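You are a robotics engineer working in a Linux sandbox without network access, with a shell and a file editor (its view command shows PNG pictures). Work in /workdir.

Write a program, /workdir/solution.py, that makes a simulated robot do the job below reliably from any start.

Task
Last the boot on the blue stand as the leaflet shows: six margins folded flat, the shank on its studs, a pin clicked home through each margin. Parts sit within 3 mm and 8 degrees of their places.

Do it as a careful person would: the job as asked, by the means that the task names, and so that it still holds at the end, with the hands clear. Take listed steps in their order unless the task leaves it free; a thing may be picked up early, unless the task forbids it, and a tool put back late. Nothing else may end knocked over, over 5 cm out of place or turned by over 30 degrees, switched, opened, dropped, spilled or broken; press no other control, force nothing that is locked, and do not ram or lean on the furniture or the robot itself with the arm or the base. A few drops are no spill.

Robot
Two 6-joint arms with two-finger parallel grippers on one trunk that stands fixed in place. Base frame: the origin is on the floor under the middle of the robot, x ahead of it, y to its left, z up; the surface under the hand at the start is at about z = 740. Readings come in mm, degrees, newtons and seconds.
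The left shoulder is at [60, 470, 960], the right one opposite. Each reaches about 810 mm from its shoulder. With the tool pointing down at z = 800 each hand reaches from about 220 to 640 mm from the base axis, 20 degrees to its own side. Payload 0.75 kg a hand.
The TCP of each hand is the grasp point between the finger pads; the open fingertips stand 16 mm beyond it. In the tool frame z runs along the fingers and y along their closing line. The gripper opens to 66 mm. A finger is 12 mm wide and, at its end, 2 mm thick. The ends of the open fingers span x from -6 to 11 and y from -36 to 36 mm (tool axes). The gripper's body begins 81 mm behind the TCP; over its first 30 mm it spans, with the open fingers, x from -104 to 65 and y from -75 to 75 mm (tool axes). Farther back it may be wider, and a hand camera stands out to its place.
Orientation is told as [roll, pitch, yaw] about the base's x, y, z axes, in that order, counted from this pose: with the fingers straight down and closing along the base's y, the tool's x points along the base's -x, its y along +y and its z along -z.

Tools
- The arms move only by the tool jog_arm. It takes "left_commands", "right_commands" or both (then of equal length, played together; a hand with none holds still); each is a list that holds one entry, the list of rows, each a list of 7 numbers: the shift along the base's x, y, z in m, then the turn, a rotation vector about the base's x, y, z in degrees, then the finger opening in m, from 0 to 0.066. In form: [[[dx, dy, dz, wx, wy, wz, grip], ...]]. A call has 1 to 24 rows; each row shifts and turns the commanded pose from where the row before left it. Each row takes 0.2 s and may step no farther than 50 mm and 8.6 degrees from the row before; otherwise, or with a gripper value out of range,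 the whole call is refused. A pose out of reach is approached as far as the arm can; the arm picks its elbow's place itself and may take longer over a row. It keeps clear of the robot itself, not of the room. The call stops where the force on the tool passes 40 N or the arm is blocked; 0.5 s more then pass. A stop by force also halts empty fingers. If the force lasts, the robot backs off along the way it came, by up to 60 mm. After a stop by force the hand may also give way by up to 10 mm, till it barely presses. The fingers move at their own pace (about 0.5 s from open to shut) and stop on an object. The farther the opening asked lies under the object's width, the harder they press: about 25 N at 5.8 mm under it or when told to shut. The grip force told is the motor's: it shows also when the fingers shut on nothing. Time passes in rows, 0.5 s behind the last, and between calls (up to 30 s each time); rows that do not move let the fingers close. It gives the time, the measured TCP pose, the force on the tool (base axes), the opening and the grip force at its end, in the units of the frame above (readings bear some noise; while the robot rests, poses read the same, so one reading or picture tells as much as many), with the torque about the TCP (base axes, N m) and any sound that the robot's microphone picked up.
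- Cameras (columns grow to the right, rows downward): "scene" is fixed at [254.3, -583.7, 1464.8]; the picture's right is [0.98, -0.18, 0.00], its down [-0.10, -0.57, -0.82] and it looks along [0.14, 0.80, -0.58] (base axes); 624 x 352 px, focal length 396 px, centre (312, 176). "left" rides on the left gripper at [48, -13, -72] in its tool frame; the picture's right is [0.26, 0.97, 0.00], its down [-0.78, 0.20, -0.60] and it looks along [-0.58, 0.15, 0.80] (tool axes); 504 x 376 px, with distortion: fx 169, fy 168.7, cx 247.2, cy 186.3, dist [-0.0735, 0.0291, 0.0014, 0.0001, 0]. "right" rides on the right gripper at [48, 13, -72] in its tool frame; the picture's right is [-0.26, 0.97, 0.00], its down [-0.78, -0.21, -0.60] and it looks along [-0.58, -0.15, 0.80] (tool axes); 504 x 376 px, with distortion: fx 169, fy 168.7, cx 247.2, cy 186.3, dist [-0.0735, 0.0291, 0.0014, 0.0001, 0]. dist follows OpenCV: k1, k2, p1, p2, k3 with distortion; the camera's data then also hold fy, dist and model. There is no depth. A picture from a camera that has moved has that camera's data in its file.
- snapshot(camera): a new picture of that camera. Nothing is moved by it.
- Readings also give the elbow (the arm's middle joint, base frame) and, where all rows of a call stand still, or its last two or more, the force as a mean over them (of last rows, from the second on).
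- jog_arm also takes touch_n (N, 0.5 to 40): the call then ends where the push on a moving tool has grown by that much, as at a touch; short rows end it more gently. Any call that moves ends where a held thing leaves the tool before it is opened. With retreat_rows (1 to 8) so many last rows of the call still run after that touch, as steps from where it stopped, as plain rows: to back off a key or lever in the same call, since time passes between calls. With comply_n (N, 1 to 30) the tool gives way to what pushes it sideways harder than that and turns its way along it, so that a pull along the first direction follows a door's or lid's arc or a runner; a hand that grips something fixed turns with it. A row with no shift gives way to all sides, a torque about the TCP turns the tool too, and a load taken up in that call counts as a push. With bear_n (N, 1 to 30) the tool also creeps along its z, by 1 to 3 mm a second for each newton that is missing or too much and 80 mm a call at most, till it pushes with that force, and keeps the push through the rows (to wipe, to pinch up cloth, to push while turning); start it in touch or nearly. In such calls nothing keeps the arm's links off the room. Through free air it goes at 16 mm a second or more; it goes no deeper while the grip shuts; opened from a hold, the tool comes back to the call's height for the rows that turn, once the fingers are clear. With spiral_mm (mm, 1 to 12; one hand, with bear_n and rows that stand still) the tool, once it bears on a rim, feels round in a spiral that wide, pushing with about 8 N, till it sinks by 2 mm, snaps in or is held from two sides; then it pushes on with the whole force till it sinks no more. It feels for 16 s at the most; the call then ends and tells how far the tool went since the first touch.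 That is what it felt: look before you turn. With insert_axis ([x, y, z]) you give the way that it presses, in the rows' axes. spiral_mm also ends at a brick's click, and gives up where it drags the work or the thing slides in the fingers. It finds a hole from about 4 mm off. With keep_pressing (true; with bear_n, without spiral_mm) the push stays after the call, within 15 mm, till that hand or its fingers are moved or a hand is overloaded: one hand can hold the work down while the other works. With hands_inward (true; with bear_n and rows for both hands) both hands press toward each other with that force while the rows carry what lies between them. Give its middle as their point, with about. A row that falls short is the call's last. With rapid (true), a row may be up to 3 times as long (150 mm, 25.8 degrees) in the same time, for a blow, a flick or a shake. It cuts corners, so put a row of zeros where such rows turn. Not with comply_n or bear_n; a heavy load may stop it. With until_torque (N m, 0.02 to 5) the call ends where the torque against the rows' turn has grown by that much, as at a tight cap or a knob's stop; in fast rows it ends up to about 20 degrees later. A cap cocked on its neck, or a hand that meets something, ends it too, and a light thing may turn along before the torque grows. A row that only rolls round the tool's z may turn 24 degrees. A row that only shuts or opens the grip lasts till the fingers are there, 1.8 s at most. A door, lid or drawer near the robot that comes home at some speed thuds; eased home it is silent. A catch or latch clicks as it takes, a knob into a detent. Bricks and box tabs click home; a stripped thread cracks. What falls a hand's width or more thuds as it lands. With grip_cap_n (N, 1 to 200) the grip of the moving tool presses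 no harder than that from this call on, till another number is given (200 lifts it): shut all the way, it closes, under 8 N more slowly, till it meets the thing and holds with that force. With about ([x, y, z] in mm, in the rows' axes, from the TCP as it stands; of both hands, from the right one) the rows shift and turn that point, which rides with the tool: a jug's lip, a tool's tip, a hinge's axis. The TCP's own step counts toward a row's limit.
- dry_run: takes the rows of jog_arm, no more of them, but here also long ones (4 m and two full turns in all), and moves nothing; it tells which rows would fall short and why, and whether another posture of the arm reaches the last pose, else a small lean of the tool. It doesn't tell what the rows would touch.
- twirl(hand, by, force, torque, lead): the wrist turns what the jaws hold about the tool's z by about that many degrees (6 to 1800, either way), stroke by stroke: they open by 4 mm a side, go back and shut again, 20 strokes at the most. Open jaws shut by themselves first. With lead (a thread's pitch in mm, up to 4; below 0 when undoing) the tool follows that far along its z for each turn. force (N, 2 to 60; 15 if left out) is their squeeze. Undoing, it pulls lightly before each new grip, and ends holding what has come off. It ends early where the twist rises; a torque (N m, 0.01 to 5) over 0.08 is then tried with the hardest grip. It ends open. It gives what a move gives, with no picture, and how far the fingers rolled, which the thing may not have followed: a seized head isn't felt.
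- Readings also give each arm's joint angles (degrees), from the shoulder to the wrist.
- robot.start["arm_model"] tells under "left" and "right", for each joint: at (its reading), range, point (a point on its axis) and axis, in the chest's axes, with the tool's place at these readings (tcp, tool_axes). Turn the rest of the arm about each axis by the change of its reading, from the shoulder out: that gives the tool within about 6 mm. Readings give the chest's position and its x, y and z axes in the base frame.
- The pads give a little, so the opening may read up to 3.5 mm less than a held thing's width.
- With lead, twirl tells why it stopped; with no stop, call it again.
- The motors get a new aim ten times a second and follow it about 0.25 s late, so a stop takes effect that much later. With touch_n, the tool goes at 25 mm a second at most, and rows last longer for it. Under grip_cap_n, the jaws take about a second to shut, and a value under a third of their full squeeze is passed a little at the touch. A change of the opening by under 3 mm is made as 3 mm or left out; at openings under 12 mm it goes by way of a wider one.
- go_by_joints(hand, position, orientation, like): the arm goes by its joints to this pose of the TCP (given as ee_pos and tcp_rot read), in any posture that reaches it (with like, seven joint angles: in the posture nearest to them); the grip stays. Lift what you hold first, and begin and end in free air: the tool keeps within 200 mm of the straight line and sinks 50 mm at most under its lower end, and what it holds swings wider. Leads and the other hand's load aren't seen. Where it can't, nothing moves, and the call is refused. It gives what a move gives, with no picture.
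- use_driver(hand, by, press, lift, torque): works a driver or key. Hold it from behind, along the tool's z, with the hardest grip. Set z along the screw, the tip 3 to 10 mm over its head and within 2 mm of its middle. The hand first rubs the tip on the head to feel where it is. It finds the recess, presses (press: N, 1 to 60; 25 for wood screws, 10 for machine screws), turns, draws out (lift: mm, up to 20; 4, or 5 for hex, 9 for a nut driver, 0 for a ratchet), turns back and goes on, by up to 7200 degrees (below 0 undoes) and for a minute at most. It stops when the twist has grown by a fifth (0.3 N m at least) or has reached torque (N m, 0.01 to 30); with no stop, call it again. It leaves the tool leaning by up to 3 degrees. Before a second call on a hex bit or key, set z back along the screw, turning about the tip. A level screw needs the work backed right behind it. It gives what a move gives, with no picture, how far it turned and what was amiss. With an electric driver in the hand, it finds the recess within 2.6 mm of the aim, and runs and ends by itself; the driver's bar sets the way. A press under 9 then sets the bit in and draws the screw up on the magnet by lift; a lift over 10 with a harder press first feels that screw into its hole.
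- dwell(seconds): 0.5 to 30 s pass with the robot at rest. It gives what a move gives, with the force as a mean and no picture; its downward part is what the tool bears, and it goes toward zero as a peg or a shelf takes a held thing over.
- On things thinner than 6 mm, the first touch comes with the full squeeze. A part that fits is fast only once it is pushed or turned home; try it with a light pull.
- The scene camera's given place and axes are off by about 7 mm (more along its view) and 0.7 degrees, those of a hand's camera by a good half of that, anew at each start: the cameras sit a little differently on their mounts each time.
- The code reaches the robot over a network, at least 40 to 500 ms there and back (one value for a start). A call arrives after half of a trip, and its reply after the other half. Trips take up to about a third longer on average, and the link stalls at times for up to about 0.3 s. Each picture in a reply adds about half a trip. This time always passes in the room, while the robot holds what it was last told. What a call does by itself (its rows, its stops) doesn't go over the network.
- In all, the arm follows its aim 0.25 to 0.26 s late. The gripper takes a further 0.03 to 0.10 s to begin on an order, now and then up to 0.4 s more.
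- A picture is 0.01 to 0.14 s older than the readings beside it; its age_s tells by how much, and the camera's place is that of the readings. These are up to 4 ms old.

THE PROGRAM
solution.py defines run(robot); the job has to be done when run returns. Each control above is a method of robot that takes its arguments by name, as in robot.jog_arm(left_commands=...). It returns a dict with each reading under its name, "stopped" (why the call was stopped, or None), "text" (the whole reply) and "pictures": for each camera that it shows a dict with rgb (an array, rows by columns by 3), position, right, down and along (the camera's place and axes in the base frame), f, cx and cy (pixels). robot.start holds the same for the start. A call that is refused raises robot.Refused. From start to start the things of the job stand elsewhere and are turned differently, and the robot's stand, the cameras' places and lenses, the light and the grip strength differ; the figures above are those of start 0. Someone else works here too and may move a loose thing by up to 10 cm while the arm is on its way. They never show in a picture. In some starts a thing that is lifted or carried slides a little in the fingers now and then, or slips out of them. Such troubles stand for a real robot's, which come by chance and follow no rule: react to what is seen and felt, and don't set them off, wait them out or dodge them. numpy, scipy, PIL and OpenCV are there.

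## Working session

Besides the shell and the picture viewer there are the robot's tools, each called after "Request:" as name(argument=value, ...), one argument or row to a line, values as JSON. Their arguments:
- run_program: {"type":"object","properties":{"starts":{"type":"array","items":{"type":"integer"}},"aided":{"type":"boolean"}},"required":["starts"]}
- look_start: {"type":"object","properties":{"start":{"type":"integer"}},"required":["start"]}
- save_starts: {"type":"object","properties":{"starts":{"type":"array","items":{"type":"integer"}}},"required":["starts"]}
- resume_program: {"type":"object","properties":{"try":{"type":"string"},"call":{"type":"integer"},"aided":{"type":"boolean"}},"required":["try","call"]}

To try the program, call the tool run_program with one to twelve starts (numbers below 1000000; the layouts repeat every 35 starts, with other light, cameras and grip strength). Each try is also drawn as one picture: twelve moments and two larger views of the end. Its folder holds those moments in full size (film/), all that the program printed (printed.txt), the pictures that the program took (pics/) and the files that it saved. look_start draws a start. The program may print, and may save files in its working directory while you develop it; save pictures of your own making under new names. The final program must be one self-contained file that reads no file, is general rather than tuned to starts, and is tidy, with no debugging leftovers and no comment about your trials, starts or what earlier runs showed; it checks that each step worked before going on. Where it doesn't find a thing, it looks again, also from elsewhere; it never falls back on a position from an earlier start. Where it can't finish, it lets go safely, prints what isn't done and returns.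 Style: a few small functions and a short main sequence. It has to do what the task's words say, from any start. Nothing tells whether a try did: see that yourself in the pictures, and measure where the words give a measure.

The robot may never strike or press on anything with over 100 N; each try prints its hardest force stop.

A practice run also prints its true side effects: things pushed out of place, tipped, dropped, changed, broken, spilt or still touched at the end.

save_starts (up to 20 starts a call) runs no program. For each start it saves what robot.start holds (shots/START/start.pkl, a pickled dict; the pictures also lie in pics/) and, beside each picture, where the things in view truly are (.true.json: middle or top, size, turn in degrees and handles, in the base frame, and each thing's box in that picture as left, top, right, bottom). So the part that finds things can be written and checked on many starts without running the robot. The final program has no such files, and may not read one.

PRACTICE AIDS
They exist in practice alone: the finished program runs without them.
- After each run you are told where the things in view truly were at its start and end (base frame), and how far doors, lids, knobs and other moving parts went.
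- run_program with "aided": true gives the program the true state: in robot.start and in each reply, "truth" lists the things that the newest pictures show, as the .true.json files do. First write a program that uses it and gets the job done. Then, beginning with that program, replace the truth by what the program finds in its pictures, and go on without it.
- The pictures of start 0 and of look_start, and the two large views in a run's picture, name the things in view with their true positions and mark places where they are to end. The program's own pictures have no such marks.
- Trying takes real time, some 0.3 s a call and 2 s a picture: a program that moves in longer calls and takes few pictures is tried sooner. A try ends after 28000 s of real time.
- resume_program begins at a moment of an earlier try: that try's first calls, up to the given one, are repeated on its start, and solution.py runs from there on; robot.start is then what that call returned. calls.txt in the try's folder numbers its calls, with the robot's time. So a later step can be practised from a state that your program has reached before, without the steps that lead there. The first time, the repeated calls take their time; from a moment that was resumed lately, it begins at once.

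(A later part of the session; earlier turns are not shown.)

Request:
run_program(
  starts=[1028,1031,364,385,639,117,710,711],
  aided=true,
)

```text
start 1028: the program ran to its end; ended at 1621 s after 787 calls; force stops 0; side effects: none; picture: runs/043_start1028/film.png
truly, at the start (base frame, mm): steel shank middle [443.0, 30.0, 762.0], turned -90.0 degrees; red lasting pin middle [265.0, 95.0, 746.0], turned 114.0 degrees; red lasting pin middle [281.0, 214.0, 746.0], turned 103.0 degrees; red lasting pin middle [302.0, 140.0, 746.0], turned -18.0 degrees; red lasting pin middle [363.0, -125.0, 746.0], turned 73.0 degrees; red lasting pin middle [487.0, -93.0, 746.0], turned 105.0 degrees; red lasting pin middle [536.0, 67.0, 746.0], turned 6.0 degrees; near ball margin middle [374.0, 221.0, 926.0], turned to 77.9 degrees (shut 0.0, open 80.0); near waist margin middle [380.0, 274.0, 926.0], turned to 75.9 degrees (shut 0.0, open 80.0); near heel margin middle [384.0, 327.0, 926.0], turned to 77.1 degrees (shut 0.0, open 80.0); far ball margin middle [450.0, 221.0, 926.0], turned to 76.6 degrees (shut 0.0, open 80.0); far waist margin middle [446.0, 274.0, 926.0], turned to 74.1 degrees (shut 0.0, open 80.0); far heel margin middle [442.0, 327.0, 926.0], turned to 74.5 degrees (shut 0.0, open 80.0); pin block middle [398.0, 30.0, 750.0], turned -90.0 degrees; orange heel lift middle [410.0, -220.0, 744.0], turned -88.0 degrees; brown heel lift middle [319.0, -310.0, 744.0], turned -100.0 degrees
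truly, at the end (base frame, mm): steel shank middle [413.0, 293.0, 919.0], turned 91.0 degrees; red lasting pin middle [441.0, 221.0, 923.0], turned 99.0 degrees; red lasting pin middle [437.0, 274.0, 923.0], turned 106.0 degrees; red lasting pin middle [433.0, 327.0, 923.0], turned -54.0 degrees; red lasting pin middle [389.0, 274.0, 923.0], turned 125.0 degrees; red lasting pin middle [393.0, 327.0, 923.0], turned 105.0 degrees; red lasting pin middle [384.0, 221.0, 923.0], turned 71.0 degrees; near heel margin middle [391.0, 327.0, 917.0], turned to -0.0 degrees (shut 0.0, open 80.0); far heel margin middle [436.0, 327.0, 917.0], turned to -0.0 degrees (shut 0.0, open 80.0); near waist margin middle [387.0, 273.0, 917.0], turned to -0.0 degrees (shut 0.0, open 80.0); far waist margin middle [439.0, 273.0, 917.0], turned to -0.0 degrees (shut 0.0, open 80.0); near ball margin middle [382.0, 221.0, 917.0], turned to -0.0 degrees (shut 0.0, open 80.0); press bar middle [288.0, -495.0, 746.0], turned -90.0 degrees; far ball margin middle [443.0, 221.0, 917.0], turned to -0.0 degrees (shut 0.0, open 80.0); brown heel lift middle [319.0, -310.0, 744.0], turned -100.0 degrees; orange heel lift middle [319.0, -680.0, 744.0], turned -83.0 degrees
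truly, parts that move: near ball margin turns from 0 (shut) to 80 (open) degrees: 77.9 at the start, -0 to 77.9 on the way, -0 at the end; near waist margin turns from 0 (shut) to 80 (open) degrees: 75.9 at the start, -0 to 75.9 on the way, -0 at the end; near heel margin turns from 0 (shut) to 80 (open) degrees: 77.1 at the start, -0 to 77.1 on the way, -0 at the end; far ball margin turns from 0 (shut) to 80 (open) degrees: 76.6 at the start, -0 to 76.6 on the way, -0 at the end; far waist margin turns from 0 (shut) to 80 (open) degrees: 74.1 at the start, -0 to 74.1 on the way, -0 at the end; far heel margin turns from 0 (shut) to 80 (open) degrees: 74.5 at the start, -0 to 74.5 on the way, -0 at the end
n h0 t14 [-0.7 -0.9  2.2]
[752 1583s]   push tip 9 off [ 0.  -1.8  1.8] hole [ 0.  -1.8 26.8] F [ 6. -5. 20.] TRUE [-6.  0.  4.] t5 
[753 1586s]   push tip 12 off [-0.4 -0.5 -0.6] hole [-0.4 -0.5 24.4] F [ 4. -3. 19.] TRUE [-6.  0.  2.] t3 
[754 1588s] TEXT ['heard: snap']
[754 1588s]   push tip 15 off [-1.  -0.  -2.8] hole [-1.  -0.  22.2] F [-1. -1. 21.] TRUE [-7.  1.  0.] t1 CLICK
[763 1608s] final [[25.4, -1.0, 11.7], [-23.7, -0.4, 11.6], [21.1, 53.0, 11.8], [-20.3, 53.5, 12.7], [27.7, -53.1, 13.3], [-29.0, -54.8, 11.3]]
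[769 1621s] DONE
[769 1621s] END real 875 s, cpu 49 s, 118 pictures

start 1031: the program ran to its end; ended at 1088 s after 691 calls; force stops 1, the hardest at 40 N; side effects: none; picture: runs/043_start1031/film.png
truly, at the start (base frame, mm): steel shank middle [478.0, 6.0, 762.0], turned -91.0 degrees; red lasting pin middle [418.0, -135.0, 746.0], turned 178.0 degrees; red lasting pin middle [285.0, -35.0, 746.0], turned -175.0 degrees; red lasting pin middle [295.0, 2.0, 746.0], turned 151.0 degrees; red lasting pin middle [392.0, -85.0, 746.0], turned 134.0 degrees; red lasting pin middle [256.0, 185.0, 746.0], turned 82.0 degrees; red lasting pin middle [332.0, -146.0, 746.0], turned -107.0 degrees; near ball margin middle [374.0, 171.0, 926.0], turned to 77.9 degrees (shut 0.0, open 80.0); near waist margin middle [380.0, 224.0, 926.0], turned to 75.9 degrees (shut 0.0, open 80.0); far ball margin middle [450.0, 171.0, 926.0], turned to 76.6 degrees (shut 0.0, open 80.0); near heel margin middle [384.0, 277.0, 926.0], turned to 77.1 degrees (shut 0.0, open 80.0); far waist margin middle [446.0, 224.0, 926.0], turned to 74.1 degrees (shut 0.0, open 80.0); far heel margin middle [442.0, 277.0, 926.0], turned to 74.5 degrees (shut 0.0, open 80.0); pin block middle [433.0, 7.0, 750.0], turned -91.0 degrees; orange heel lift middle [410.0, -270.0, 744.0], turned -88.0 degrees; brown heel lift middle [319.0, -360.0, 744.0], turned -100.0 degrees
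truly, at the end (base frame, mm): steel shank middle [413.0, 244.0, 919.0], turned 90.0 degrees; red lasting pin middle [393.0, 277.0, 923.0], turned 55.0 degrees; red lasting pin middle [437.0, 224.0, 923.0], turned 86.0 degrees; red lasting pin middle [433.0, 277.0, 923.0], turned 60.0 degrees; red lasting pin middle [389.0, 224.0, 923.0], turned 89.0 degrees; red lasting pin middle [440.0, 171.0, 923.0], turned 79.0 degrees; red lasting pin middle [384.0, 172.0, 923.0], turned 103.0 degrees; near heel margin middle [391.0, 277.0, 917.0], turned to -0.0 degrees (shut 0.0, open 80.0); far heel margin middle [435.0, 277.0, 917.0], turned to -0.0 degrees (shut 0.0, open 80.0); near waist margin middle [387.0, 223.0, 917.0], turned to -0.0 degrees (shut 0.0, open 80.0); far waist margin middle [439.0, 223.0, 917.0], turned to -0.0 degrees (shut 0.0, open 80.0); near ball margin middle [382.0, 171.0, 917.0], turned to -0.0 degrees (shut 0.0, open 80.0); press bar middle [288.0, -545.0, 746.0], turned -90.0 degrees; brown heel lift middle [319.0, -360.0, 744.0], turned -100.0 degrees; far ball margin middle [443.0, 171.0, 917.0], turned to -0.0 degrees (shut 0.0, open 80.0); orange heel lift middle [410.0, -270.0, 744.0], turned -88.0 degrees
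truly, parts that move: near ball margin turns from 0 (shut) to 80 (open) degrees: 77.9 at the start, -0 to 77.9 on the way, -0 at the end; near waist margin turns from 0 (shut) to 80 (open) degrees: 75.9 at the start, -0 to 75.9 on the way, -0 at the end; far ball margin turns from 0 (shut) to 80 (open) degrees: 76.6 at the start, -0 to 76.6 on the way, -0 at the end; near heel margin turns from 0 (shut) to 80 (open) degrees: 77.1 at the start, -0 to 77.1 on the way, -0 at the end; far waist margin turns from 0 (shut) to 80 (open) degrees: 74.1 at the start, -0 to 74.1 on the way, -0 at the end; far heel margin turns from 0 (shut) to 80 (open) degrees: 74.5 at the start, -0 to 74.5 on the way, -0 at the end
 [ 4.1 -2.5  1. ] hole [ 4.1 -2.5 26. ] F [ 8. -5. 31.] TRUE [-5. -1.  3.] t10 
[657 1064s] TEXT ['heard: snap', 'stopped in row 3 (left hand): the force on the tool passed its limit at 40 N (the readings are from after the stop); the commanded pose is now the measured one']
[657 1064s]   push tip 27 off [ 2.3 -1.7 -1.7] hole [ 2.3 -1.7 23.3] F [-2.  0. -1.] TRUE [-7.  1.  0.] t2 CLICK
[666 1079s] final [[24.5, -0.2, 13.1], [20.4, 53.0, 12.8], [-24.1, -0.2, 12.5], [-28.7, -55.7, 9.1], [27.3, -53.5, 12.4], [-20.0, 53.0, 13.7]]
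[671 1088s] DONE
[671 1088s] END real 633 s, cpu 42 s, 97 pictures

start 364: the program ran to its end; ended at 1971 s after 1179 calls; force stops 9, the hardest at 41 N; side effects: none; picture: runs/043_start364/film.png
truly, at the start (base frame, mm): steel shank middle [455.0, -21.0, 762.0], turned -89.0 degrees; red lasting pin middle [485.0, 66.0, 746.0], turned -85.0 degrees; red lasting pin middle [377.0, 66.0, 750.0], turned -67.0 degrees; red lasting pin middle [254.0, -23.0, 746.0], turned -87.0 degrees; red lasting pin middle [531.0, 87.0, 746.0], turned -133.0 degrees; red lasting pin middle [293.0, 144.0, 746.0], turned 48.0 degrees; red lasting pin middle [311.0, -116.0, 746.0], turned -155.0 degrees; near ball margin middle [374.0, 171.0, 926.0], turned to 77.9 degrees (shut 0.0, open 80.0); near waist margin middle [380.0, 224.0, 926.0], turned to 75.9 degrees (shut 0.0, open 80.0); near heel margin middle [384.0, 277.0, 926.0], turned to 77.1 degrees (shut 0.0, open 80.0); far ball margin middle [450.0, 171.0, 926.0], turned to 76.6 degrees (shut 0.0, open 80.0); far waist margin middle [446.0, 224.0, 926.0], turned to 74.1 degrees (shut 0.0, open 80.0); far heel margin middle [442.0, 277.0, 926.0], turned to 74.5 degrees (shut 0.0, open 80.0); pin block middle [410.0, -21.0, 750.0], turned -89.0 degrees; orange heel lift middle [410.0, -270.0, 744.0], turned -88.0 degrees; brown heel lift middle [319.0, -360.0, 744.0], turned -100.0 degrees
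truly, at the end (base frame, mm): steel shank middle [413.0, 244.0, 919.0], turned 90.0 degrees; red lasting pin middle [384.0, 171.0, 923.0], turned 83.0 degrees; red lasting pin middle [377.0, 66.0, 750.0], turned -67.0 degrees; red lasting pin middle [440.0, 171.0, 923.0], turned 104.0 degrees; red lasting pin middle [433.0, 277.0, 923.0], turned 100.0 degrees; red lasting pin middle [437.0, 224.0, 923.0], turned 81.0 degrees; red lasting pin middle [389.0, 225.0, 923.0], turned 98.0 degrees; near heel margin middle [391.0, 277.0, 917.0], turned to -0.0 degrees (shut 0.0, open 80.0); far heel margin middle [435.0, 277.0, 917.0], turned to -0.0 degrees (shut 0.0, open 80.0); near waist margin middle [387.0, 223.0, 917.0], turned to -0.0 degrees (shut 0.0, open 80.0); far waist margin middle [439.0, 223.0, 917.0], turned to -0.0 degrees (shut 0.0, open 80.0); near ball margin middle [382.0, 171.0, 917.0], turned to -0.0 degrees (shut 0.0, open 80.0); orange flannel middle [354.0, 609.0, 759.0], its own corners [[269.0, 605.0, 741.0], [362.0, 541.0, 742.0], [458.0, 608.0, 742.0], [292.0, 697.0, 745.0]], 30% lying open; press bar middle [288.0, -545.0, 746.0], turned -90.0 degrees; far ball margin middle [443.0, 171.0, 917.0], turned to -0.0 degrees (shut 0.0, open 80.0); brown heel lift middle [319.0, -360.0, 744.0], turned -100.0 degrees
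truly, parts that move: near ball margin turns from 0 (shut) to 80 (open) degrees: 77.9 at the start, -0 to 77.9 on the way, -0 at the end; near waist margin turns from 0 (shut) to 80 (open) degrees: 75.9 at the start, -0 to 75.9 on the way, -0 at the end; near heel margin turns from 0 (shut) to 80 (open) degrees: 77.1 at the start, -0 to 77.1 on the way, -0 at the end; far ball margin turns from 0 (shut) to 80 (open) degrees: 76.6 at the start, -0 to 76.6 on the way, -0 at the end; far waist margin turns from 0 (shut) to 80 (open) degrees: 74.1 at the start, -0 to 74.1 on the way, -0 at the end; far heel margin turns from 0 (shut) to 80 (open) degrees: 74.5 at the start, -0 to 74.5 on the way, -0 at the end
 1.2 -2.6] hole [-1.7  1.2 22.4] F [-2. -6. 38.] TRUE [ 8. -3.  0.] t0 
[1089 1960s] TEXT ['stopped in row 2 (left hand): the force on the tool passed its limit at 41 N (the readings are from after the stop); the commanded pose is now the measured one']
[1089 1960s]   push tip 27 off [ 0.2  1.2 -1.2] hole [-1.8  1.2 23.8] F [-2.  1.  0.] TRUE [ 8. -2.  0.] t1 
[1091 1962s]   TROUBLE in set_pin the pin has not clicked
set_pin, attempt 8: the pin has not clicked
Stopped: the pin has not clicked. Not done: 2 of the pins.
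[1096 1971s] NOT DONE
[1096 1971s] END real 1096 s, cpu 66 s, 208 pictures

start 385: the program ran to its end; ended at 1826 s after 976 calls; force stops 1, the hardest at 40 N; side effects: none; picture: runs/043_start385/film.png
truly, at the start (base frame, mm): steel shank middle [493.0, 30.0, 762.0], turned -90.0 degrees; red lasting pin middle [311.0, 7.0, 746.0], turned 83.0 degrees; red lasting pin middle [574.0, 115.0, 746.0], turned -91.0 degrees; red lasting pin middle [384.0, -57.0, 746.0], turned 104.0 degrees; red lasting pin middle [323.0, 118.0, 746.0], turned -60.0 degrees; red lasting pin middle [454.0, -105.0, 746.0], turned -177.0 degrees; red lasting pin middle [297.0, 186.0, 746.0], turned 150.0 degrees; near heel margin middle [434.0, 327.0, 926.0], turned to 77.1 degrees (shut 0.0, open 80.0); far heel margin middle [492.0, 327.0, 926.0], turned to 74.5 degrees (shut 0.0, open 80.0); near waist margin middle [430.0, 274.0, 926.0], turned to 75.9 degrees (shut 0.0, open 80.0); far waist margin middle [496.0, 274.0, 926.0], turned to 74.1 degrees (shut 0.0, open 80.0); near ball margin middle [424.0, 221.0, 926.0], turned to 77.9 degrees (shut 0.0, open 80.0); far ball margin middle [500.0, 221.0, 926.0], turned to 76.6 degrees (shut 0.0, open 80.0); press bar middle [338.0, -495.0, 746.0], turned -90.0 degrees; brown heel lift middle [369.0, -310.0, 744.0], turned -100.0 degrees; brass wing nut middle [578.0, -435.0, 750.0], turned -110.0 degrees
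truly, at the end (base frame, mm): steel shank middle [463.0, 294.0, 919.0], turned 90.0 degrees; red lasting pin middle [487.0, 274.0, 923.0], turned 147.0 degrees; red lasting pin middle [434.0, 221.0, 923.0], turned 80.0 degrees; red lasting pin middle [439.0, 274.0, 923.0], turned 56.0 degrees; red lasting pin middle [483.0, 327.0, 923.0], turned 103.0 degrees; red lasting pin middle [443.0, 327.0, 923.0], turned 74.0 degrees; red lasting pin middle [490.0, 221.0, 923.0], turned 79.0 degrees; near heel margin middle [441.0, 327.0, 917.0], turned to -0.0 degrees (shut 0.0, open 80.0); far heel margin middle [485.0, 327.0, 917.0], turned to -0.0 degrees (shut 0.0, open 80.0); near waist margin middle [437.0, 273.0, 917.0], turned to -0.0 degrees (shut 0.0, open 80.0); far waist margin middle [489.0, 273.0, 917.0], turned to -0.0 degrees (shut 0.0, open 80.0); near ball margin middle [432.0, 221.0, 917.0], turned to -0.0 degrees (shut 0.0, open 80.0); press bar middle [338.0, -495.0, 746.0], turned -90.0 degrees; far ball margin middle [493.0, 221.0, 917.0], turned to -0.0 degrees (shut 0.0, open 80.0); orange flannel middle [404.0, 660.0, 759.0], its own corners [[318.0, 655.0, 741.0], [412.0, 591.0, 742.0], [508.0, 658.0, 742.0], [341.0, 747.0, 745.0]], 30% lying open; brown heel lift middle [369.0, -310.0, 744.0], turned -100.0 degrees
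truly, parts that move: near heel margin turns from 0 (shut) to 80 (open) degrees: 77.1 at the start, -0 to 77.1 on the way, -0 at the end; far heel margin turns from 0 (shut) to 80 (open) degrees: 74.5 at the start, -0 to 74.5 on the way, -0 at the end; near waist margin turns from 0 (shut) to 80 (open) degrees: 75.9 at the start, -0 to 75.9 on the way, -0 at the end; far waist margin turns from 0 (shut) to 80 (open) degrees: 74.1 at the start, -0 to 74.1 on the way, -0 at the end; near ball margin turns from 0 (shut) to 80 (open) degrees: 77.9 at the start, -0 to 77.9 on the way, -0 at the end; far ball margin turns from 0 (shut) to 80 (open) degrees: 76.6 at the start, -0 to 76.6 on the way, -0 at the end
. 21.] TRUE [-2. -1.  3.] t5 
[931 1793s]   push tip 12 off [1.7 0.5 1.7] hole [ 1.7  0.5 26.7] F [10. -2. 25.] TRUE [-2. -1.  3.] t7 
[932 1795s]   push tip 15 off [0.9 0.3 0.4] hole [ 0.9  0.3 25.4] F [ 5. -1. 24.] TRUE [-2. -1.  1.] t5 
[933 1796s] TEXT ['heard: snap']
[933 1796s]   push tip 18 off [ 0.1  0.9 -1.6] hole [ 0.1  0.9 23.4] F [ 5. -2. 30.] TRUE [-3. -1.  0.] t4 CLICK
[942 1815s] final [[21.1, 52.7, 11.9], [-23.6, -0.7, 12.2], [24.0, -0.1, 14.1], [-19.9, 53.0, 12.6], [-28.7, -54.5, 12.1], [27.8, -54.3, 11.7]]
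[947 1826s] DONE
[947 1826s] END real 1011 s, cpu 59 s, 139 pictures

start 639: the program ran to its end; ended at 1804 s after 963 calls; force stops 8, the hardest at 41 N; side effects: none; picture: runs/043_start639/film.png
truly, at the start (base frame, mm): steel shank middle [456.0, 33.0, 762.0], turned -90.0 degrees; red lasting pin middle [312.0, 140.0, 746.0], turned 80.0 degrees; red lasting pin middle [265.0, -36.0, 746.0], turned 165.0 degrees; red lasting pin middle [420.0, 64.0, 752.0], turned 162.0 degrees; red lasting pin middle [525.0, -29.0, 746.0], turned -36.0 degrees; red lasting pin middle [270.0, 52.0, 746.0], turned -163.0 degrees; red lasting pin middle [333.0, 264.0, 746.0], turned 89.0 degrees; near heel margin middle [384.0, 327.0, 926.0], turned to 77.1 degrees (shut 0.0, open 80.0); near waist margin middle [380.0, 274.0, 926.0], turned to 75.9 degrees (shut 0.0, open 80.0); far heel margin middle [442.0, 327.0, 926.0], turned to 74.5 degrees (shut 0.0, open 80.0); far waist margin middle [446.0, 274.0, 926.0], turned to 74.1 degrees (shut 0.0, open 80.0); near ball margin middle [374.0, 221.0, 926.0], turned to 77.9 degrees (shut 0.0, open 80.0); far ball margin middle [450.0, 221.0, 926.0], turned to 76.6 degrees (shut 0.0, open 80.0); pin block middle [411.0, 33.0, 750.0], turned -90.0 degrees; orange heel lift middle [410.0, -220.0, 744.0], turned -88.0 degrees; brown heel lift middle [319.0, -310.0, 744.0], turned -100.0 degrees
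truly, at the end (base frame, mm): steel shank middle [413.0, 294.0, 919.0], turned 90.0 degrees; red lasting pin middle [312.0, 140.0, 746.0], turned 80.0 degrees; red lasting pin middle [440.0, 221.0, 923.0], turned 89.0 degrees; red lasting pin middle [420.0, 64.0, 752.0], turned 162.0 degrees; red lasting pin middle [525.0, -29.0, 746.0], turned -36.0 degrees; red lasting pin middle [437.0, 275.0, 923.0], turned 92.0 degrees; near heel margin middle [391.0, 327.0, 917.0], turned to -0.0 degrees (shut 0.0, open 80.0); far heel margin middle [436.0, 327.0, 917.0], turned to -0.0 degrees (shut 0.0, open 80.0); near waist margin middle [387.0, 273.0, 918.0], turned to 0.0 degrees (shut 0.0, open 80.0); far waist margin middle [439.0, 273.0, 917.0], turned to -0.0 degrees (shut 0.0, open 80.0); near ball margin middle [382.0, 221.0, 917.0], turned to -0.0 degrees (shut 0.0, open 80.0); far ball margin middle [443.0, 221.0, 917.0], turned to -0.0 degrees (shut 0.0, open 80.0); press bar middle [288.0, -495.0, 746.0], turned -90.0 degrees; orange flannel middle [355.0, 659.0, 759.0], its own corners [[269.0, 655.0, 741.0], [362.0, 591.0, 742.0], [458.0, 658.0, 742.0], [292.0, 747.0, 745.0]], 30% lying open; brown heel lift middle [319.0, -310.0, 744.0], turned -100.0 degrees; orange heel lift middle [319.0, -680.0, 744.0], turned -83.0 degrees
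truly, parts that move: near heel margin turns from 0 (shut) to 80 (open) degrees: 77.1 at the start, -0 to 77.1 on the way, -0 at the end; near waist margin turns from 0 (shut) to 80 (open) degrees: 75.9 at the start, -0 to 75.9 on the way, 0 at the end; far heel margin turns from 0 (shut) to 80 (open) degrees: 74.5 at the start, 0 to 74.5 on the way, -0 at the end; far waist margin turns from 0 (shut) to 80 (open) degrees: 74.1 at the start, -0 to 74.1 on the way, -0 at the end; near ball margin turns from 0 (shut) to 80 (open) degrees: 77.9 at the start, -0 to 77.9 on the way, -0 at the end; far ball margin turns from 0 (shut) to 80 (open) degrees: 76.6 at the start, -0 to 76.6 on the way, -0 at the end
[-0.9  0.9 -2.8] hole [-0.9  0.9 22.2] F [ 3. -2. 33.] TRUE [ 6. -2.  0.] t0 
[866 1791s] TEXT ['stopped in row 3 (left hand): the force on the tool passed its limit at 40 N (the readings are from after the stop); the commanded pose is now the measured one']
[866 1791s]   push tip 27 off [-0.7  0.9 -1.7] hole [-0.7  0.9 23.3] F [-3.  2.  0.] TRUE [ 6. -1.  0.] t1 
[868 1794s]   TROUBLE in set_pin the pin has not clicked
set_pin, attempt 8: the pin has not clicked
Stopped: the pin has not clicked. Not done: 5 of the pins.
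[873 1804s] NOT DONE
[873 1804s] END real 983 s, cpu 53 s, 191 pictures

start 117: the program ran to its end; ended at 1491 s after 888 calls; force stops 2, the hardest at 40 N; side effects: none; picture: runs/043_start117/film.png
truly, at the start (base frame, mm): steel shank middle [443.0, -20.0, 762.0], turned -90.0 degrees; red lasting pin middle [289.0, 163.0, 746.0], turned 158.0 degrees; red lasting pin middle [514.0, -17.0, 746.0], turned 94.0 degrees; red lasting pin middle [301.0, -75.0, 746.0], turned -44.0 degrees; red lasting pin middle [288.0, 69.0, 746.0], turned 20.0 degrees; red lasting pin middle [418.0, 38.0, 747.0], turned 110.0 degrees; red lasting pin middle [318.0, -177.0, 746.0], turned -125.0 degrees; near ball margin middle [374.0, 171.0, 926.0], turned to 77.9 degrees (shut 0.0, open 80.0); near waist margin middle [380.0, 224.0, 926.0], turned to 75.9 degrees (shut 0.0, open 80.0); near heel margin middle [384.0, 277.0, 926.0], turned to 77.1 degrees (shut 0.0, open 80.0); far ball margin middle [450.0, 171.0, 926.0], turned to 76.6 degrees (shut 0.0, open 80.0); far waist margin middle [446.0, 224.0, 926.0], turned to 74.1 degrees (shut 0.0, open 80.0); far heel margin middle [442.0, 277.0, 926.0], turned to 74.5 degrees (shut 0.0, open 80.0); pin block middle [398.0, -20.0, 750.0], turned -90.0 degrees; orange heel lift middle [410.0, -270.0, 744.0], turned -88.0 degrees; lasting leaflet middle [664.0, 129.0, 873.0], turned -86.0 degrees
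truly, at the end (base frame, mm): steel shank middle [413.0, 244.0, 919.0], turned 90.0 degrees; red lasting pin middle [437.0, 225.0, 923.0], turned 75.0 degrees; red lasting pin middle [393.0, 276.0, 923.0], turned 39.0 degrees; red lasting pin middle [434.0, 277.0, 923.0], turned 73.0 degrees; red lasting pin middle [441.0, 171.0, 923.0], turned 103.0 degrees; red lasting pin middle [389.0, 225.0, 923.0], turned 53.0 degrees; red lasting pin middle [384.0, 171.0, 923.0], turned 105.0 degrees; near heel margin middle [391.0, 277.0, 917.0], turned to -0.0 degrees (shut 0.0, open 80.0); far heel margin middle [435.0, 277.0, 917.0], turned to -0.0 degrees (shut 0.0, open 80.0); near waist margin middle [387.0, 223.0, 917.0], turned to -0.0 degrees (shut 0.0, open 80.0); far waist margin middle [439.0, 223.0, 917.0], turned to -0.0 degrees (shut 0.0, open 80.0); press bar middle [288.0, -545.0, 746.0], turned -90.0 degrees; brown heel lift middle [319.0, -360.0, 744.0], turned -100.0 degrees; orange flannel middle [354.0, 609.0, 759.0], its own corners [[269.0, 605.0, 741.0], [362.0, 541.0, 742.0], [458.0, 608.0, 742.0], [292.0, 697.0, 745.0]], 30% lying open; near ball margin middle [382.0, 171.0, 917.0], turned to -0.0 degrees (shut 0.0, open 80.0); far ball margin middle [443.0, 171.0, 917.0], turned to -0.0 degrees (shut 0.0, open 80.0)
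truly, parts that move: near ball margin turns from 0 (shut) to 80 (open) degrees: 77.9 at the start, -0 to 77.9 on the way, -0 at the end; near waist margin turns from 0 (shut) to 80 (open) degrees: 75.9 at the start, -0 to 75.9 on the way, -0 at the end; near heel margin turns from 0 (shut) to 80 (open) degrees: 77.1 at the start, -0 to 77.1 on the way, -0 at the end; far ball margin turns from 0 (shut) to 80 (open) degrees: 76.6 at the start, -0 to 76.6 on the way, -0 at the end; far waist margin turns from 0 (shut) to 80 (open) degrees: 74.1 at the start, -0 to 74.1 on the way, -0 at the end; far heel margin turns from 0 (shut) to 80 (open) degrees: 74.5 at the start, -0 to 74.5 on the way, -0 at the end
.] TRUE [ 2. -2.  5.] t6 
[833 1463s]   push tip 12 off [ 2.9 -1.9  1.5] hole [ 2.9 -1.9 26.5] F [ 1. -1. 20.] TRUE [ 2. -3.  4.] t7 
[834 1465s]   push tip 15 off [ 3.1 -2.   0.9] hole [ 3.1 -2.  25.9] F [-0. -0. 19.] TRUE [ 2. -3.  4.] t7 
[835 1466s] TEXT ['heard: snap']
[835 1466s]   push tip 18 off [ 1.9 -1.  -2. ] hole [ 1.9 -1.  23. ] F [ 3. -3. 23.] TRUE [ 2. -2.  1.] t5 CLICK
[844 1481s] final [[21.7, 52.6, 12.3], [-24.3, 0.1, 12.4], [24.4, -0.0, 12.0], [-19.5, 52.3, 13.3], [28.4, -54.6, 11.4], [-28.9, -54.4, 11.2]]
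[850 1491s] DONE
[850 1491s] END real 855 s, cpu 58 s, 141 pictures

start 710: the program ran to its end; ended at 1535 s after 923 calls; force stops 2, the hardest at 40 N; side effects: none; picture: runs/043_start710/film.png
truly, at the start (base frame, mm): steel shank middle [493.0, -70.0, 762.0], turned -90.0 degrees; red lasting pin middle [292.0, 126.0, 746.0], turned -141.0 degrees; red lasting pin middle [402.0, -150.0, 746.0], turned 13.0 degrees; red lasting pin middle [392.0, -212.0, 746.0], turned 13.0 degrees; red lasting pin middle [360.0, -92.0, 746.0], turned -36.0 degrees; red lasting pin middle [380.0, 72.0, 746.0], turned -153.0 degrees; red lasting pin middle [582.0, -56.0, 746.0], turned 104.0 degrees; near ball margin middle [424.0, 121.0, 926.0], turned to 77.9 degrees (shut 0.0, open 80.0); near waist margin middle [430.0, 174.0, 926.0], turned to 75.9 degrees (shut 0.0, open 80.0); near heel margin middle [434.0, 227.0, 926.0], turned to 77.1 degrees (shut 0.0, open 80.0); far ball margin middle [500.0, 121.0, 926.0], turned to 76.6 degrees (shut 0.0, open 80.0); far waist margin middle [496.0, 174.0, 926.0], turned to 74.1 degrees (shut 0.0, open 80.0); far heel margin middle [492.0, 227.0, 926.0], turned to 74.5 degrees (shut 0.0, open 80.0); pin block middle [448.0, -70.0, 750.0], turned -90.0 degrees; orange heel lift middle [460.0, -320.0, 744.0], turned -88.0 degrees; brown heel lift middle [369.0, -410.0, 744.0], turned -100.0 degrees
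truly, at the end (base frame, mm): steel shank middle [463.0, 193.0, 919.0], turned -90.0 degrees; red lasting pin middle [490.0, 122.0, 923.0], turned 107.0 degrees; red lasting pin middle [443.0, 227.0, 923.0], turned 78.0 degrees; red lasting pin middle [439.0, 174.0, 923.0], turned 76.0 degrees; red lasting pin middle [483.0, 227.0, 923.0], turned 88.0 degrees; red lasting pin middle [434.0, 121.0, 923.0], turned 99.0 degrees; red lasting pin middle [487.0, 174.0, 923.0], turned 55.0 degrees; near heel margin middle [441.0, 227.0, 917.0], turned to -0.0 degrees (shut 0.0, open 80.0); far heel margin middle [485.0, 227.0, 917.0], turned to -0.0 degrees (shut 0.0, open 80.0); near waist margin middle [437.0, 173.0, 917.0], turned to -0.0 degrees (shut 0.0, open 80.0); brown heel lift middle [369.0, -410.0, 744.0], turned -100.0 degrees; press bar middle [338.0, -595.0, 746.0], turned -90.0 degrees; far waist margin middle [489.0, 173.0, 917.0], turned to -0.0 degrees (shut 0.0, open 80.0); near ball margin middle [432.0, 121.0, 917.0], turned to -0.0 degrees (shut 0.0, open 80.0); orange heel lift middle [460.0, -320.0, 744.0], turned -88.0 degrees; far ball margin middle [493.0, 121.0, 917.0], turned to -0.0 degrees (shut 0.0, open 80.0)
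truly, parts that move: near ball margin turns from 0 (shut) to 80 (open) degrees: 77.9 at the start, -0 to 77.9 on the way, -0 at the end; near waist margin turns from 0 (shut) to 80 (open) degrees: 75.9 at the start, -0 to 75.9 on the way, -0 at the end; near heel margin turns from 0 (shut) to 80 (open) degrees: 77.1 at the start, -0 to 77.1 on the way, -0 at the end; far ball margin turns from 0 (shut) to 80 (open) degrees: 76.6 at the start, -0 to 76.6 on the way, -0 at the end; far waist margin turns from 0 (shut) to 80 (open) degrees: 74.1 at the start, -0 to 74.1 on the way, -0 at the end; far heel margin turns from 0 (shut) to 80 (open) degrees: 74.5 at the start, -0 to 74.5 on the way, -0 at the end
er_on h0 t15 [-0.2  0.3  0.8]
[875 1507s]   push tip 9 off [0.2 0.1 0.8] hole [ 0.2  0.1 25.8] F [ 8. -6. 20.] TRUE [ 7. -3.  3.] t3 
[876 1509s]   push tip 12 off [ 0.3 -0.4 -0.5] hole [ 0.3 -0.4 24.5] F [-6.  4. 15.] TRUE [ 7. -3.  2.] t4 
[877 1510s] TEXT ['heard: snap']
[877 1510s]   push tip 15 off [-0.5 -0.1 -2.7] hole [-0.5 -0.1 22.3] F [ 6. -4. 25.] TRUE [ 7. -3.  0.] t3 CLICK
[886 1525s] final [[24.3, -0.4, 12.1], [-23.4, -0.3, 12.8], [20.7, 52.5, 11.8], [-19.5, 52.2, 13.4], [-26.9, -57.6, 9.1], [27.1, -53.0, 12.1]]
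[891 1535s] DONE
[891 1535s] END real 865 s, cpu 57 s, 153 pictures

start 711: the program ran to its end; ended at 2154 s after 1122 calls; force stops 8, the hardest at 42 N; side effects: none; picture: runs/043_start711/film.png
truly, at the start (base frame, mm): steel shank middle [493.0, -70.0, 762.0], turned -90.0 degrees; red lasting pin middle [586.0, -40.0, 746.0], turned 105.0 degrees; red lasting pin middle [555.0, -93.0, 746.0], turned -63.0 degrees; red lasting pin middle [375.0, 70.0, 746.0], turned 138.0 degrees; red lasting pin middle [313.0, 22.0, 746.0], turned 9.0 degrees; red lasting pin middle [306.0, -105.0, 746.0], turned 174.0 degrees; red lasting pin middle [535.0, -200.0, 746.0], turned -179.0 degrees; near ball margin middle [424.0, 121.0, 926.0], turned to 77.9 degrees (shut 0.0, open 80.0); near waist margin middle [430.0, 174.0, 926.0], turned to 75.9 degrees (shut 0.0, open 80.0); near heel margin middle [434.0, 227.0, 926.0], turned to 77.1 degrees (shut 0.0, open 80.0); far ball margin middle [500.0, 121.0, 926.0], turned to 76.6 degrees (shut 0.0, open 80.0); far waist margin middle [496.0, 174.0, 926.0], turned to 74.1 degrees (shut 0.0, open 80.0); far heel margin middle [492.0, 227.0, 926.0], turned to 74.5 degrees (shut 0.0, open 80.0); pin block middle [448.0, -70.0, 750.0], turned -90.0 degrees; orange heel lift middle [460.0, -320.0, 744.0], turned -88.0 degrees
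truly, at the end (base frame, mm): steel shank middle [463.0, 193.0, 919.0], turned 90.0 degrees; red lasting pin middle [483.0, 227.0, 923.0], turned 54.0 degrees; red lasting pin middle [555.0, -93.0, 746.0], turned -63.0 degrees; red lasting pin middle [434.0, 121.0, 923.0], turned 82.0 degrees; red lasting pin middle [490.0, 121.0, 923.0], turned 142.0 degrees; red lasting pin middle [487.0, 174.0, 923.0], turned 129.0 degrees; red lasting pin middle [439.0, 174.0, 923.0], turned 99.0 degrees; near heel margin middle [441.0, 227.0, 917.0], turned to -0.0 degrees (shut 0.0, open 80.0); orange flannel middle [404.0, 559.0, 759.0], its own corners [[318.0, 555.0, 741.0], [412.0, 491.0, 742.0], [508.0, 558.0, 742.0], [342.0, 647.0, 745.0]], 30% lying open; far heel margin middle [485.0, 227.0, 917.0], turned to -0.0 degrees (shut 0.0, open 80.0); brown heel lift middle [369.0, -410.0, 744.0], turned -100.0 degrees; near waist margin middle [437.0, 173.0, 917.0], turned to -0.0 degrees (shut 0.0, open 80.0); press bar middle [338.0, -595.0, 746.0], turned -90.0 degrees; far waist margin middle [489.0, 173.0, 917.0], turned to -0.0 degrees (shut 0.0, open 80.0); near ball margin middle [432.0, 121.0, 917.0], turned to -0.0 degrees (shut 0.0, open 80.0); far ball margin middle [493.0, 121.0, 917.0], turned to -0.0 degrees (shut 0.0, open 80.0)
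truly, parts that move: near ball margin turns from 0 (shut) to 80 (open) degrees: 77.9 at the start, -0 to 77.9 on the way, -0 at the end; near waist margin turns from 0 (shut) to 80 (open) degrees: 75.9 at the start, -0 to 75.9 on the way, -0 at the end; near heel margin turns from 0 (shut) to 80 (open) degrees: 77.1 at the start, -0 to 77.1 on the way, -0 at the end; far ball margin turns from 0 (shut) to 80 (open) degrees: 76.6 at the start, -0 to 76.6 on the way, -0 at the end; far waist margin turns from 0 (shut) to 80 (open) degrees: 74.1 at the start, -0 to 74.1 on the way, -0 at the end; far heel margin turns from 0 (shut) to 80 (open) degrees: 74.5 at the start, -0 to 74.5 on the way, -0 at the end
 0.5 -3.5] hole [-1.8  0.5 21.5] F [ 1. -4. 34.] TRUE [ 3. -2.  0.] t0 
[1051 2140s] TEXT ['stopped in row 3 (left hand): the force on the tool passed its limit at 40 N (the readings are from after the stop); the commanded pose is now the measured one']
[1051 2140s]   push tip 27 off [-2.   0.2 -2.6] hole [-2.   0.2 22.4] F [-6.  5. -3.] TRUE [ 3. -2.  0.] t0 
[1053 2143s]   TROUBLE in set_pin the pin has not clicked
set_pin, attempt 8: the pin has not clicked
Stopped: the pin has not clicked. Not done: 2 of the pins.
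[1058 2154s] NOT DONE
[1058 2154s] END real 1148 s, cpu 67 s, 206 pictures
```

```bash
cd /workdir; for s in 364 639 711; do echo "== $s"; awk '/TROUBLE in set_pin the pin has not/{n++} n<1' runs/043_start$s/printed.txt | grep -v "best_shank\|locate_\|spot_\|touch\|take \|lay_down" | tail -26 | cut -c1-175; echo; grep -c "heard: snap" runs/043_start$s/printed.txt; grep -c "SNAPSHOT HEARD" runs/043_start$s/printed.txt; done
```

```text
== 364
[501 892s] pin_sinks False h-90 t54 from [ 0.6 -0.4] to [ 0.9 -0.8] 6:10.9
[513 904s]   depth 8.4
[513 904s] pin_sinks False h-90 t54 from [-2.1  1.4] to [-2.1  1.5] 6:8.0 9:7.9 12:7.9
[526 917s]   depth 4.7
[526 917s] pin_sinks True h-90 t54 from [1.1 1.5] to [-1.2  2. ] 6:8.0 9:5.2 12:4.3
[544 950s] finger_on h-0 t15 [-0.7 -1.1  2.9]
[545 951s]   push tip 9 off [ 0.8 -2.1  2.2] hole [ 0.8 -2.1 27.2] F [ 5. -8. 19.] TRUE [ 9. -4.  4.] t7 
[546 953s]   push tip 12 off [ 1.3 -2.3  2. ] hole [ 1.3 -2.3 27. ] F [ 5. -6. 23.] TRUE [ 9. -4.  4.] t8 
[547 954s]   push tip 15 off [ 2.1 -2.5  1.9] hole [ 2.1 -2.5 26.9] F [ 4. -6. 25.] TRUE [10. -4.  4.] t9 
[548 956s]   push tip 18 off [ 2.2 -2.4  1.9] hole [ 2.2 -2.4 26.9] F [  9. -10.  27.] TRUE [10. -4.  4.] t9 
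[549 957s]   push tip 21 off [ 1.9 -2.3  1.6] hole [ 1.9 -2.3 26.6] F [ 6. -7. 29.] TRUE [10. -4.  3.] t9 
[550 959s]   push tip 24 off [ 1.7 -2.8  1.2] hole [ 1.7 -2.8 26.2] F [ 6. -9. 34.] TRUE [10. -4.  3.] t9 
[551 960s] TEXT ['heard: snap']
[551 960s]   push tip 27 off [ 0.3 -1.2 -1.7] hole [ 0.3 -1.2 23.3] F [ 1. -6. 34.] TRUE [ 9. -3.  0.] t5 CLICK
[607 1077s] TEXT ['stopped in row 1 (left hand): the force on the tool passed its limit at 40 N (the readings are from after the stop); the commanded pose is now the measured 
[626 1106s]   depth 5.4
[626 1106s] pin_sinks True h-90 t54 from [-0.6  0.7] to [-0.8  1.1] 6:8.3 9:7.0 12:5.1
[642 1134s] finger_on h0 t15 [ 2.6 -1.1  3.1]
[643 1136s]   push tip 9 off [ 3.7 -1.3  2. ] hole [ 3.7 -1.3 27. ] F [ 3. -1. 14.] TRUE [10. -4.  4.] t7 
[644 1137s]   push tip 12 off [ 3.7 -2.1  1.7] hole [ 3.7 -2.1 26.7] F [ 8. -4. 22.] TRUE [10. -4.  4.] t8 
[645 1139s]   push tip 15 off [ 4.1 -2.5  1.5] hole [ 4.1 -2.5 26.5] F [ 9. -7. 26.] TRUE [10. -4.  4.] t9 
[646 1140s]   push tip 18 off [ 2.4 -1.1 -0.8] hole [ 2.4 -1.1 24.2] F [ 4. -1. 21.] TRUE [ 9. -3.  1.] t5 
[647 1142s]   push tip 21 off [ 1.9 -0.6 -2.1] hole [ 1.9 -0.6 22.9] F [10. -7. 35.] TRUE [ 9. -3.  0.] t4 
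[648 1144s]   push tip 24 off [ 2.1 -0.4 -2.3] hole [ 2.1 -0.4 22.7] F [ 4. -3. 34.] TRUE [ 9. -3.  0.] t3 
[649 1145s] TEXT ['stopped in row 3 (left hand): the force on the tool passed its limit at 40 N (the readings are from after the stop); the commanded pose is now the measured 
[649 1145s]   push tip 27 off [ 1.5 -0.8 -1.4] hole [ 1.5 -0.8 23.6] F [-2.  2.  0.] TRUE [ 8. -2.  0.] t1 

4
0
== 639
[46 102s] cheapest cost 16.3 (the right camera gets no view)
[57 129s] calibrate [-0.97 -0.1  -0.46  3.01  2.11  0.17 -1.59  1.16 -1.07  0.75  0.3   0.22 -0.99 -0.73 -3.05] [-0.34 -0.2  -0.24  1.54  0.89  6.03  3.27  1.67 -3.58 -0.13 -0
[57 129s] survey v26 shank [450.3  35.  762. ] y-93 e0 block [452.3  34.7 762. ] y-91 e0 pins [[417.0, 72.0, 753.0], [307.0, 136.0, 745.0], [517.0, -31.0, 747.0], [270.0, 55.0
[96 202s] fold_side v27 [74.1, -0.0, 76.6, 74.5, -0.0, -0.0]
[129 260s] fold_side v28 [-0.0, -0.0, -0.0, -0.0, -0.0, -0.0]
[168 334s] shank_sinks False 3.5 at [-1.1  0.4]
[176 344s] shank_sinks True 0.8 at [-0.1  1. ]
[187 363s] finger_on h0 t14 [-0.6  1.   0.5]
[196 379s] stud_shows v33 True
[196 379s] stud_shows v33 True
[267 528s]   depth 4.7
[267 528s] pin_sinks True h-90 t55 from [-0.3  0.7] to [-0.7  0.6] 6:7.9 9:5.8 12:4.6
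[284 562s] finger_on h0 t15 [ 1.8 -2.   2.5]
[285 564s]   push tip 9 off [ 3.1 -1.3  2.3] hole [ 3.1 -1.3 27.3] F [ 5. -6. 16.] TRUE [ 7. -2.  4.] t5 
[286 566s]   push tip 12 off [ 4.  -1.3  1.4] hole [ 4.  -1.3 26.4] F [ 6. -4. 15.] TRUE [ 7. -2.  4.] t6 
[287 568s]   push tip 15 off [ 4.7 -1.9  1.2] hole [ 4.7 -1.9 26.2] F [10. -6. 23.] TRUE [ 7. -3.  4.] t8 
[288 570s]   push tip 18 off [ 5.1 -2.5  0.9] hole [ 5.1 -2.5 25.9] F [10. -7. 26.] TRUE [ 7. -3.  4.] t9 
[289 571s]   push tip 21 off [ 5.6 -3.4  0.8] hole [ 5.6 -3.4 25.8] F [ 9. -6. 28.] TRUE [ 7. -3.  3.] t11 
[290 573s]   push tip 24 off [ 6.3 -4.   0.3] hole [ 6.3 -4.  25.3] F [14. -9. 34.] TRUE [ 8. -3.  3.] t13 
[291 575s]   push tip 27 off [ 6.4 -4.   0.2] hole [ 6.4 -4.  25.2] F [11. -9. 34.] TRUE [ 8. -3.  3.] t13 
[292 577s]   push tip 27 off [ 4.5 -3.9  0.1] hole [ 6.5 -3.9 25.1] F [ 8. -8. 34.] TRUE [ 8. -3.  3.] t13 
[293 580s] TEXT ['stopped in row 3 (left hand): the force on the tool passed its limit at 40 N (the readings are from after the stop); the commanded pose is now the measured o
[293 580s]   push tip 27 off [ 9.1 -3.9  1.4] hole [ 7.1 -3.9 26.4] F [ 3. -2.  3.] TRUE [ 6. -3.  3.] t5 

1
0
== 711
[322 654s]   push tip 15 off [ 1.4 -1.4  1.2] hole [ 1.4 -1.4 26.2] F [ 9. -8. 22.] TRUE [ 3. -2.  4.] t5 
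[323 656s]   push tip 18 off [-0.1 -0.8 -1.1] hole [-0.1 -0.8 23.9] F [ 1. -3. 20.] TRUE [ 3. -2.  2.] t2 
[324 659s] TEXT ['heard: snap']
[324 659s]   push tip 21 off [-0.1  0.1 -3.3] hole [-0.1  0.1 21.7] F [ 4. -7. 31.] TRUE [ 2. -2.  0.] t0 CLICK
[397 817s] TEXT ['heard: snap']
[398 817s]   depth -0.1
[398 817s] pin_sinks True h-90 t53 from [0.3 0.3] to [-0.4  0.3] 6:4.9 9:3.6 12:0.2
[429 873s] TEXT ['heard: snap']
[429 873s]   depth -1.1
[429 873s] pin_sinks True h-89 t55 from [-0.3  0.3] to [-0.3  0.3] 6:5.0 9:3.2 12:-1.1
[496 1012s]   depth 3.2
[496 1012s] pin_sinks True h-90 t53 from [0.4 0.1] to [0.1 0.6] 6:5.3 9:3.4 12:2.7
[515 1050s] TEXT ['heard: snap']
[516 1051s] finger_on h-0 t15 [ 0.4  2.3 -3. ]
[517 1053s]   push tip 9 off [ 0.   1.9 -3.1] hole [ 0.   1.9 21.9] F [ 7. -5. 22.] TRUE [ 3. -2.  0.] t1 CLICK
[580 1183s]   depth 2.8
[580 1183s] pin_sinks True h-90 t55 from [-0.4  0.4] to [-0.3  0.4] 6:5.4 9:3.7 12:2.5
[598 1219s] finger_on h-0 t14 [-0.6  0.7  1. ]
[599 1220s]   push tip 9 off [0.  0.3 0.6] hole [ 0.   0.3 25.6] F [-4.  2. 14.] TRUE [ 4. -2.  3.] t3 
[600 1223s]   push tip 12 off [-0.8  1.3 -1.8] hole [-0.8  1.3 23.2] F [ 3. -2. 19.] TRUE [ 4. -2.  1.] t2 
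[601 1225s]   push tip 15 off [-0.8  1.  -3.1] hole [-0.8  1.  21.9] F [-0. -0. 20.] TRUE [ 3. -2.  0.] t1 
[602 1227s]   push tip 18 off [-0.9  1.  -3.2] hole [-0.9  1.  21.8] F [-1. -0. 27.] TRUE [ 3. -2.  0.] t1 
[603 1229s]   push tip 21 off [-0.9  1.1 -3.3] hole [-0.9  1.1 21.7] F [-4.  4. 27.] TRUE [ 3. -2.  0.] t1 
[604 1231s]   push tip 24 off [-1.   1.1 -3.4] hole [-1.   1.1 21.6] F [-2.  1. 32.] TRUE [ 3. -2.  0.] t0 
[605 1233s] TEXT ['stopped in row 3 (left hand): the force on the tool passed its limit at 40 N (the readings are from after the stop); the commanded pose is now the measured 
[605 1233s]   push tip 27 off [-1.3  1.4 -2.1] hole [-1.3  1.4 22.9] F [-5.  6. -2.] TRUE [ 3. -1.  0.] t1 

4
0
```

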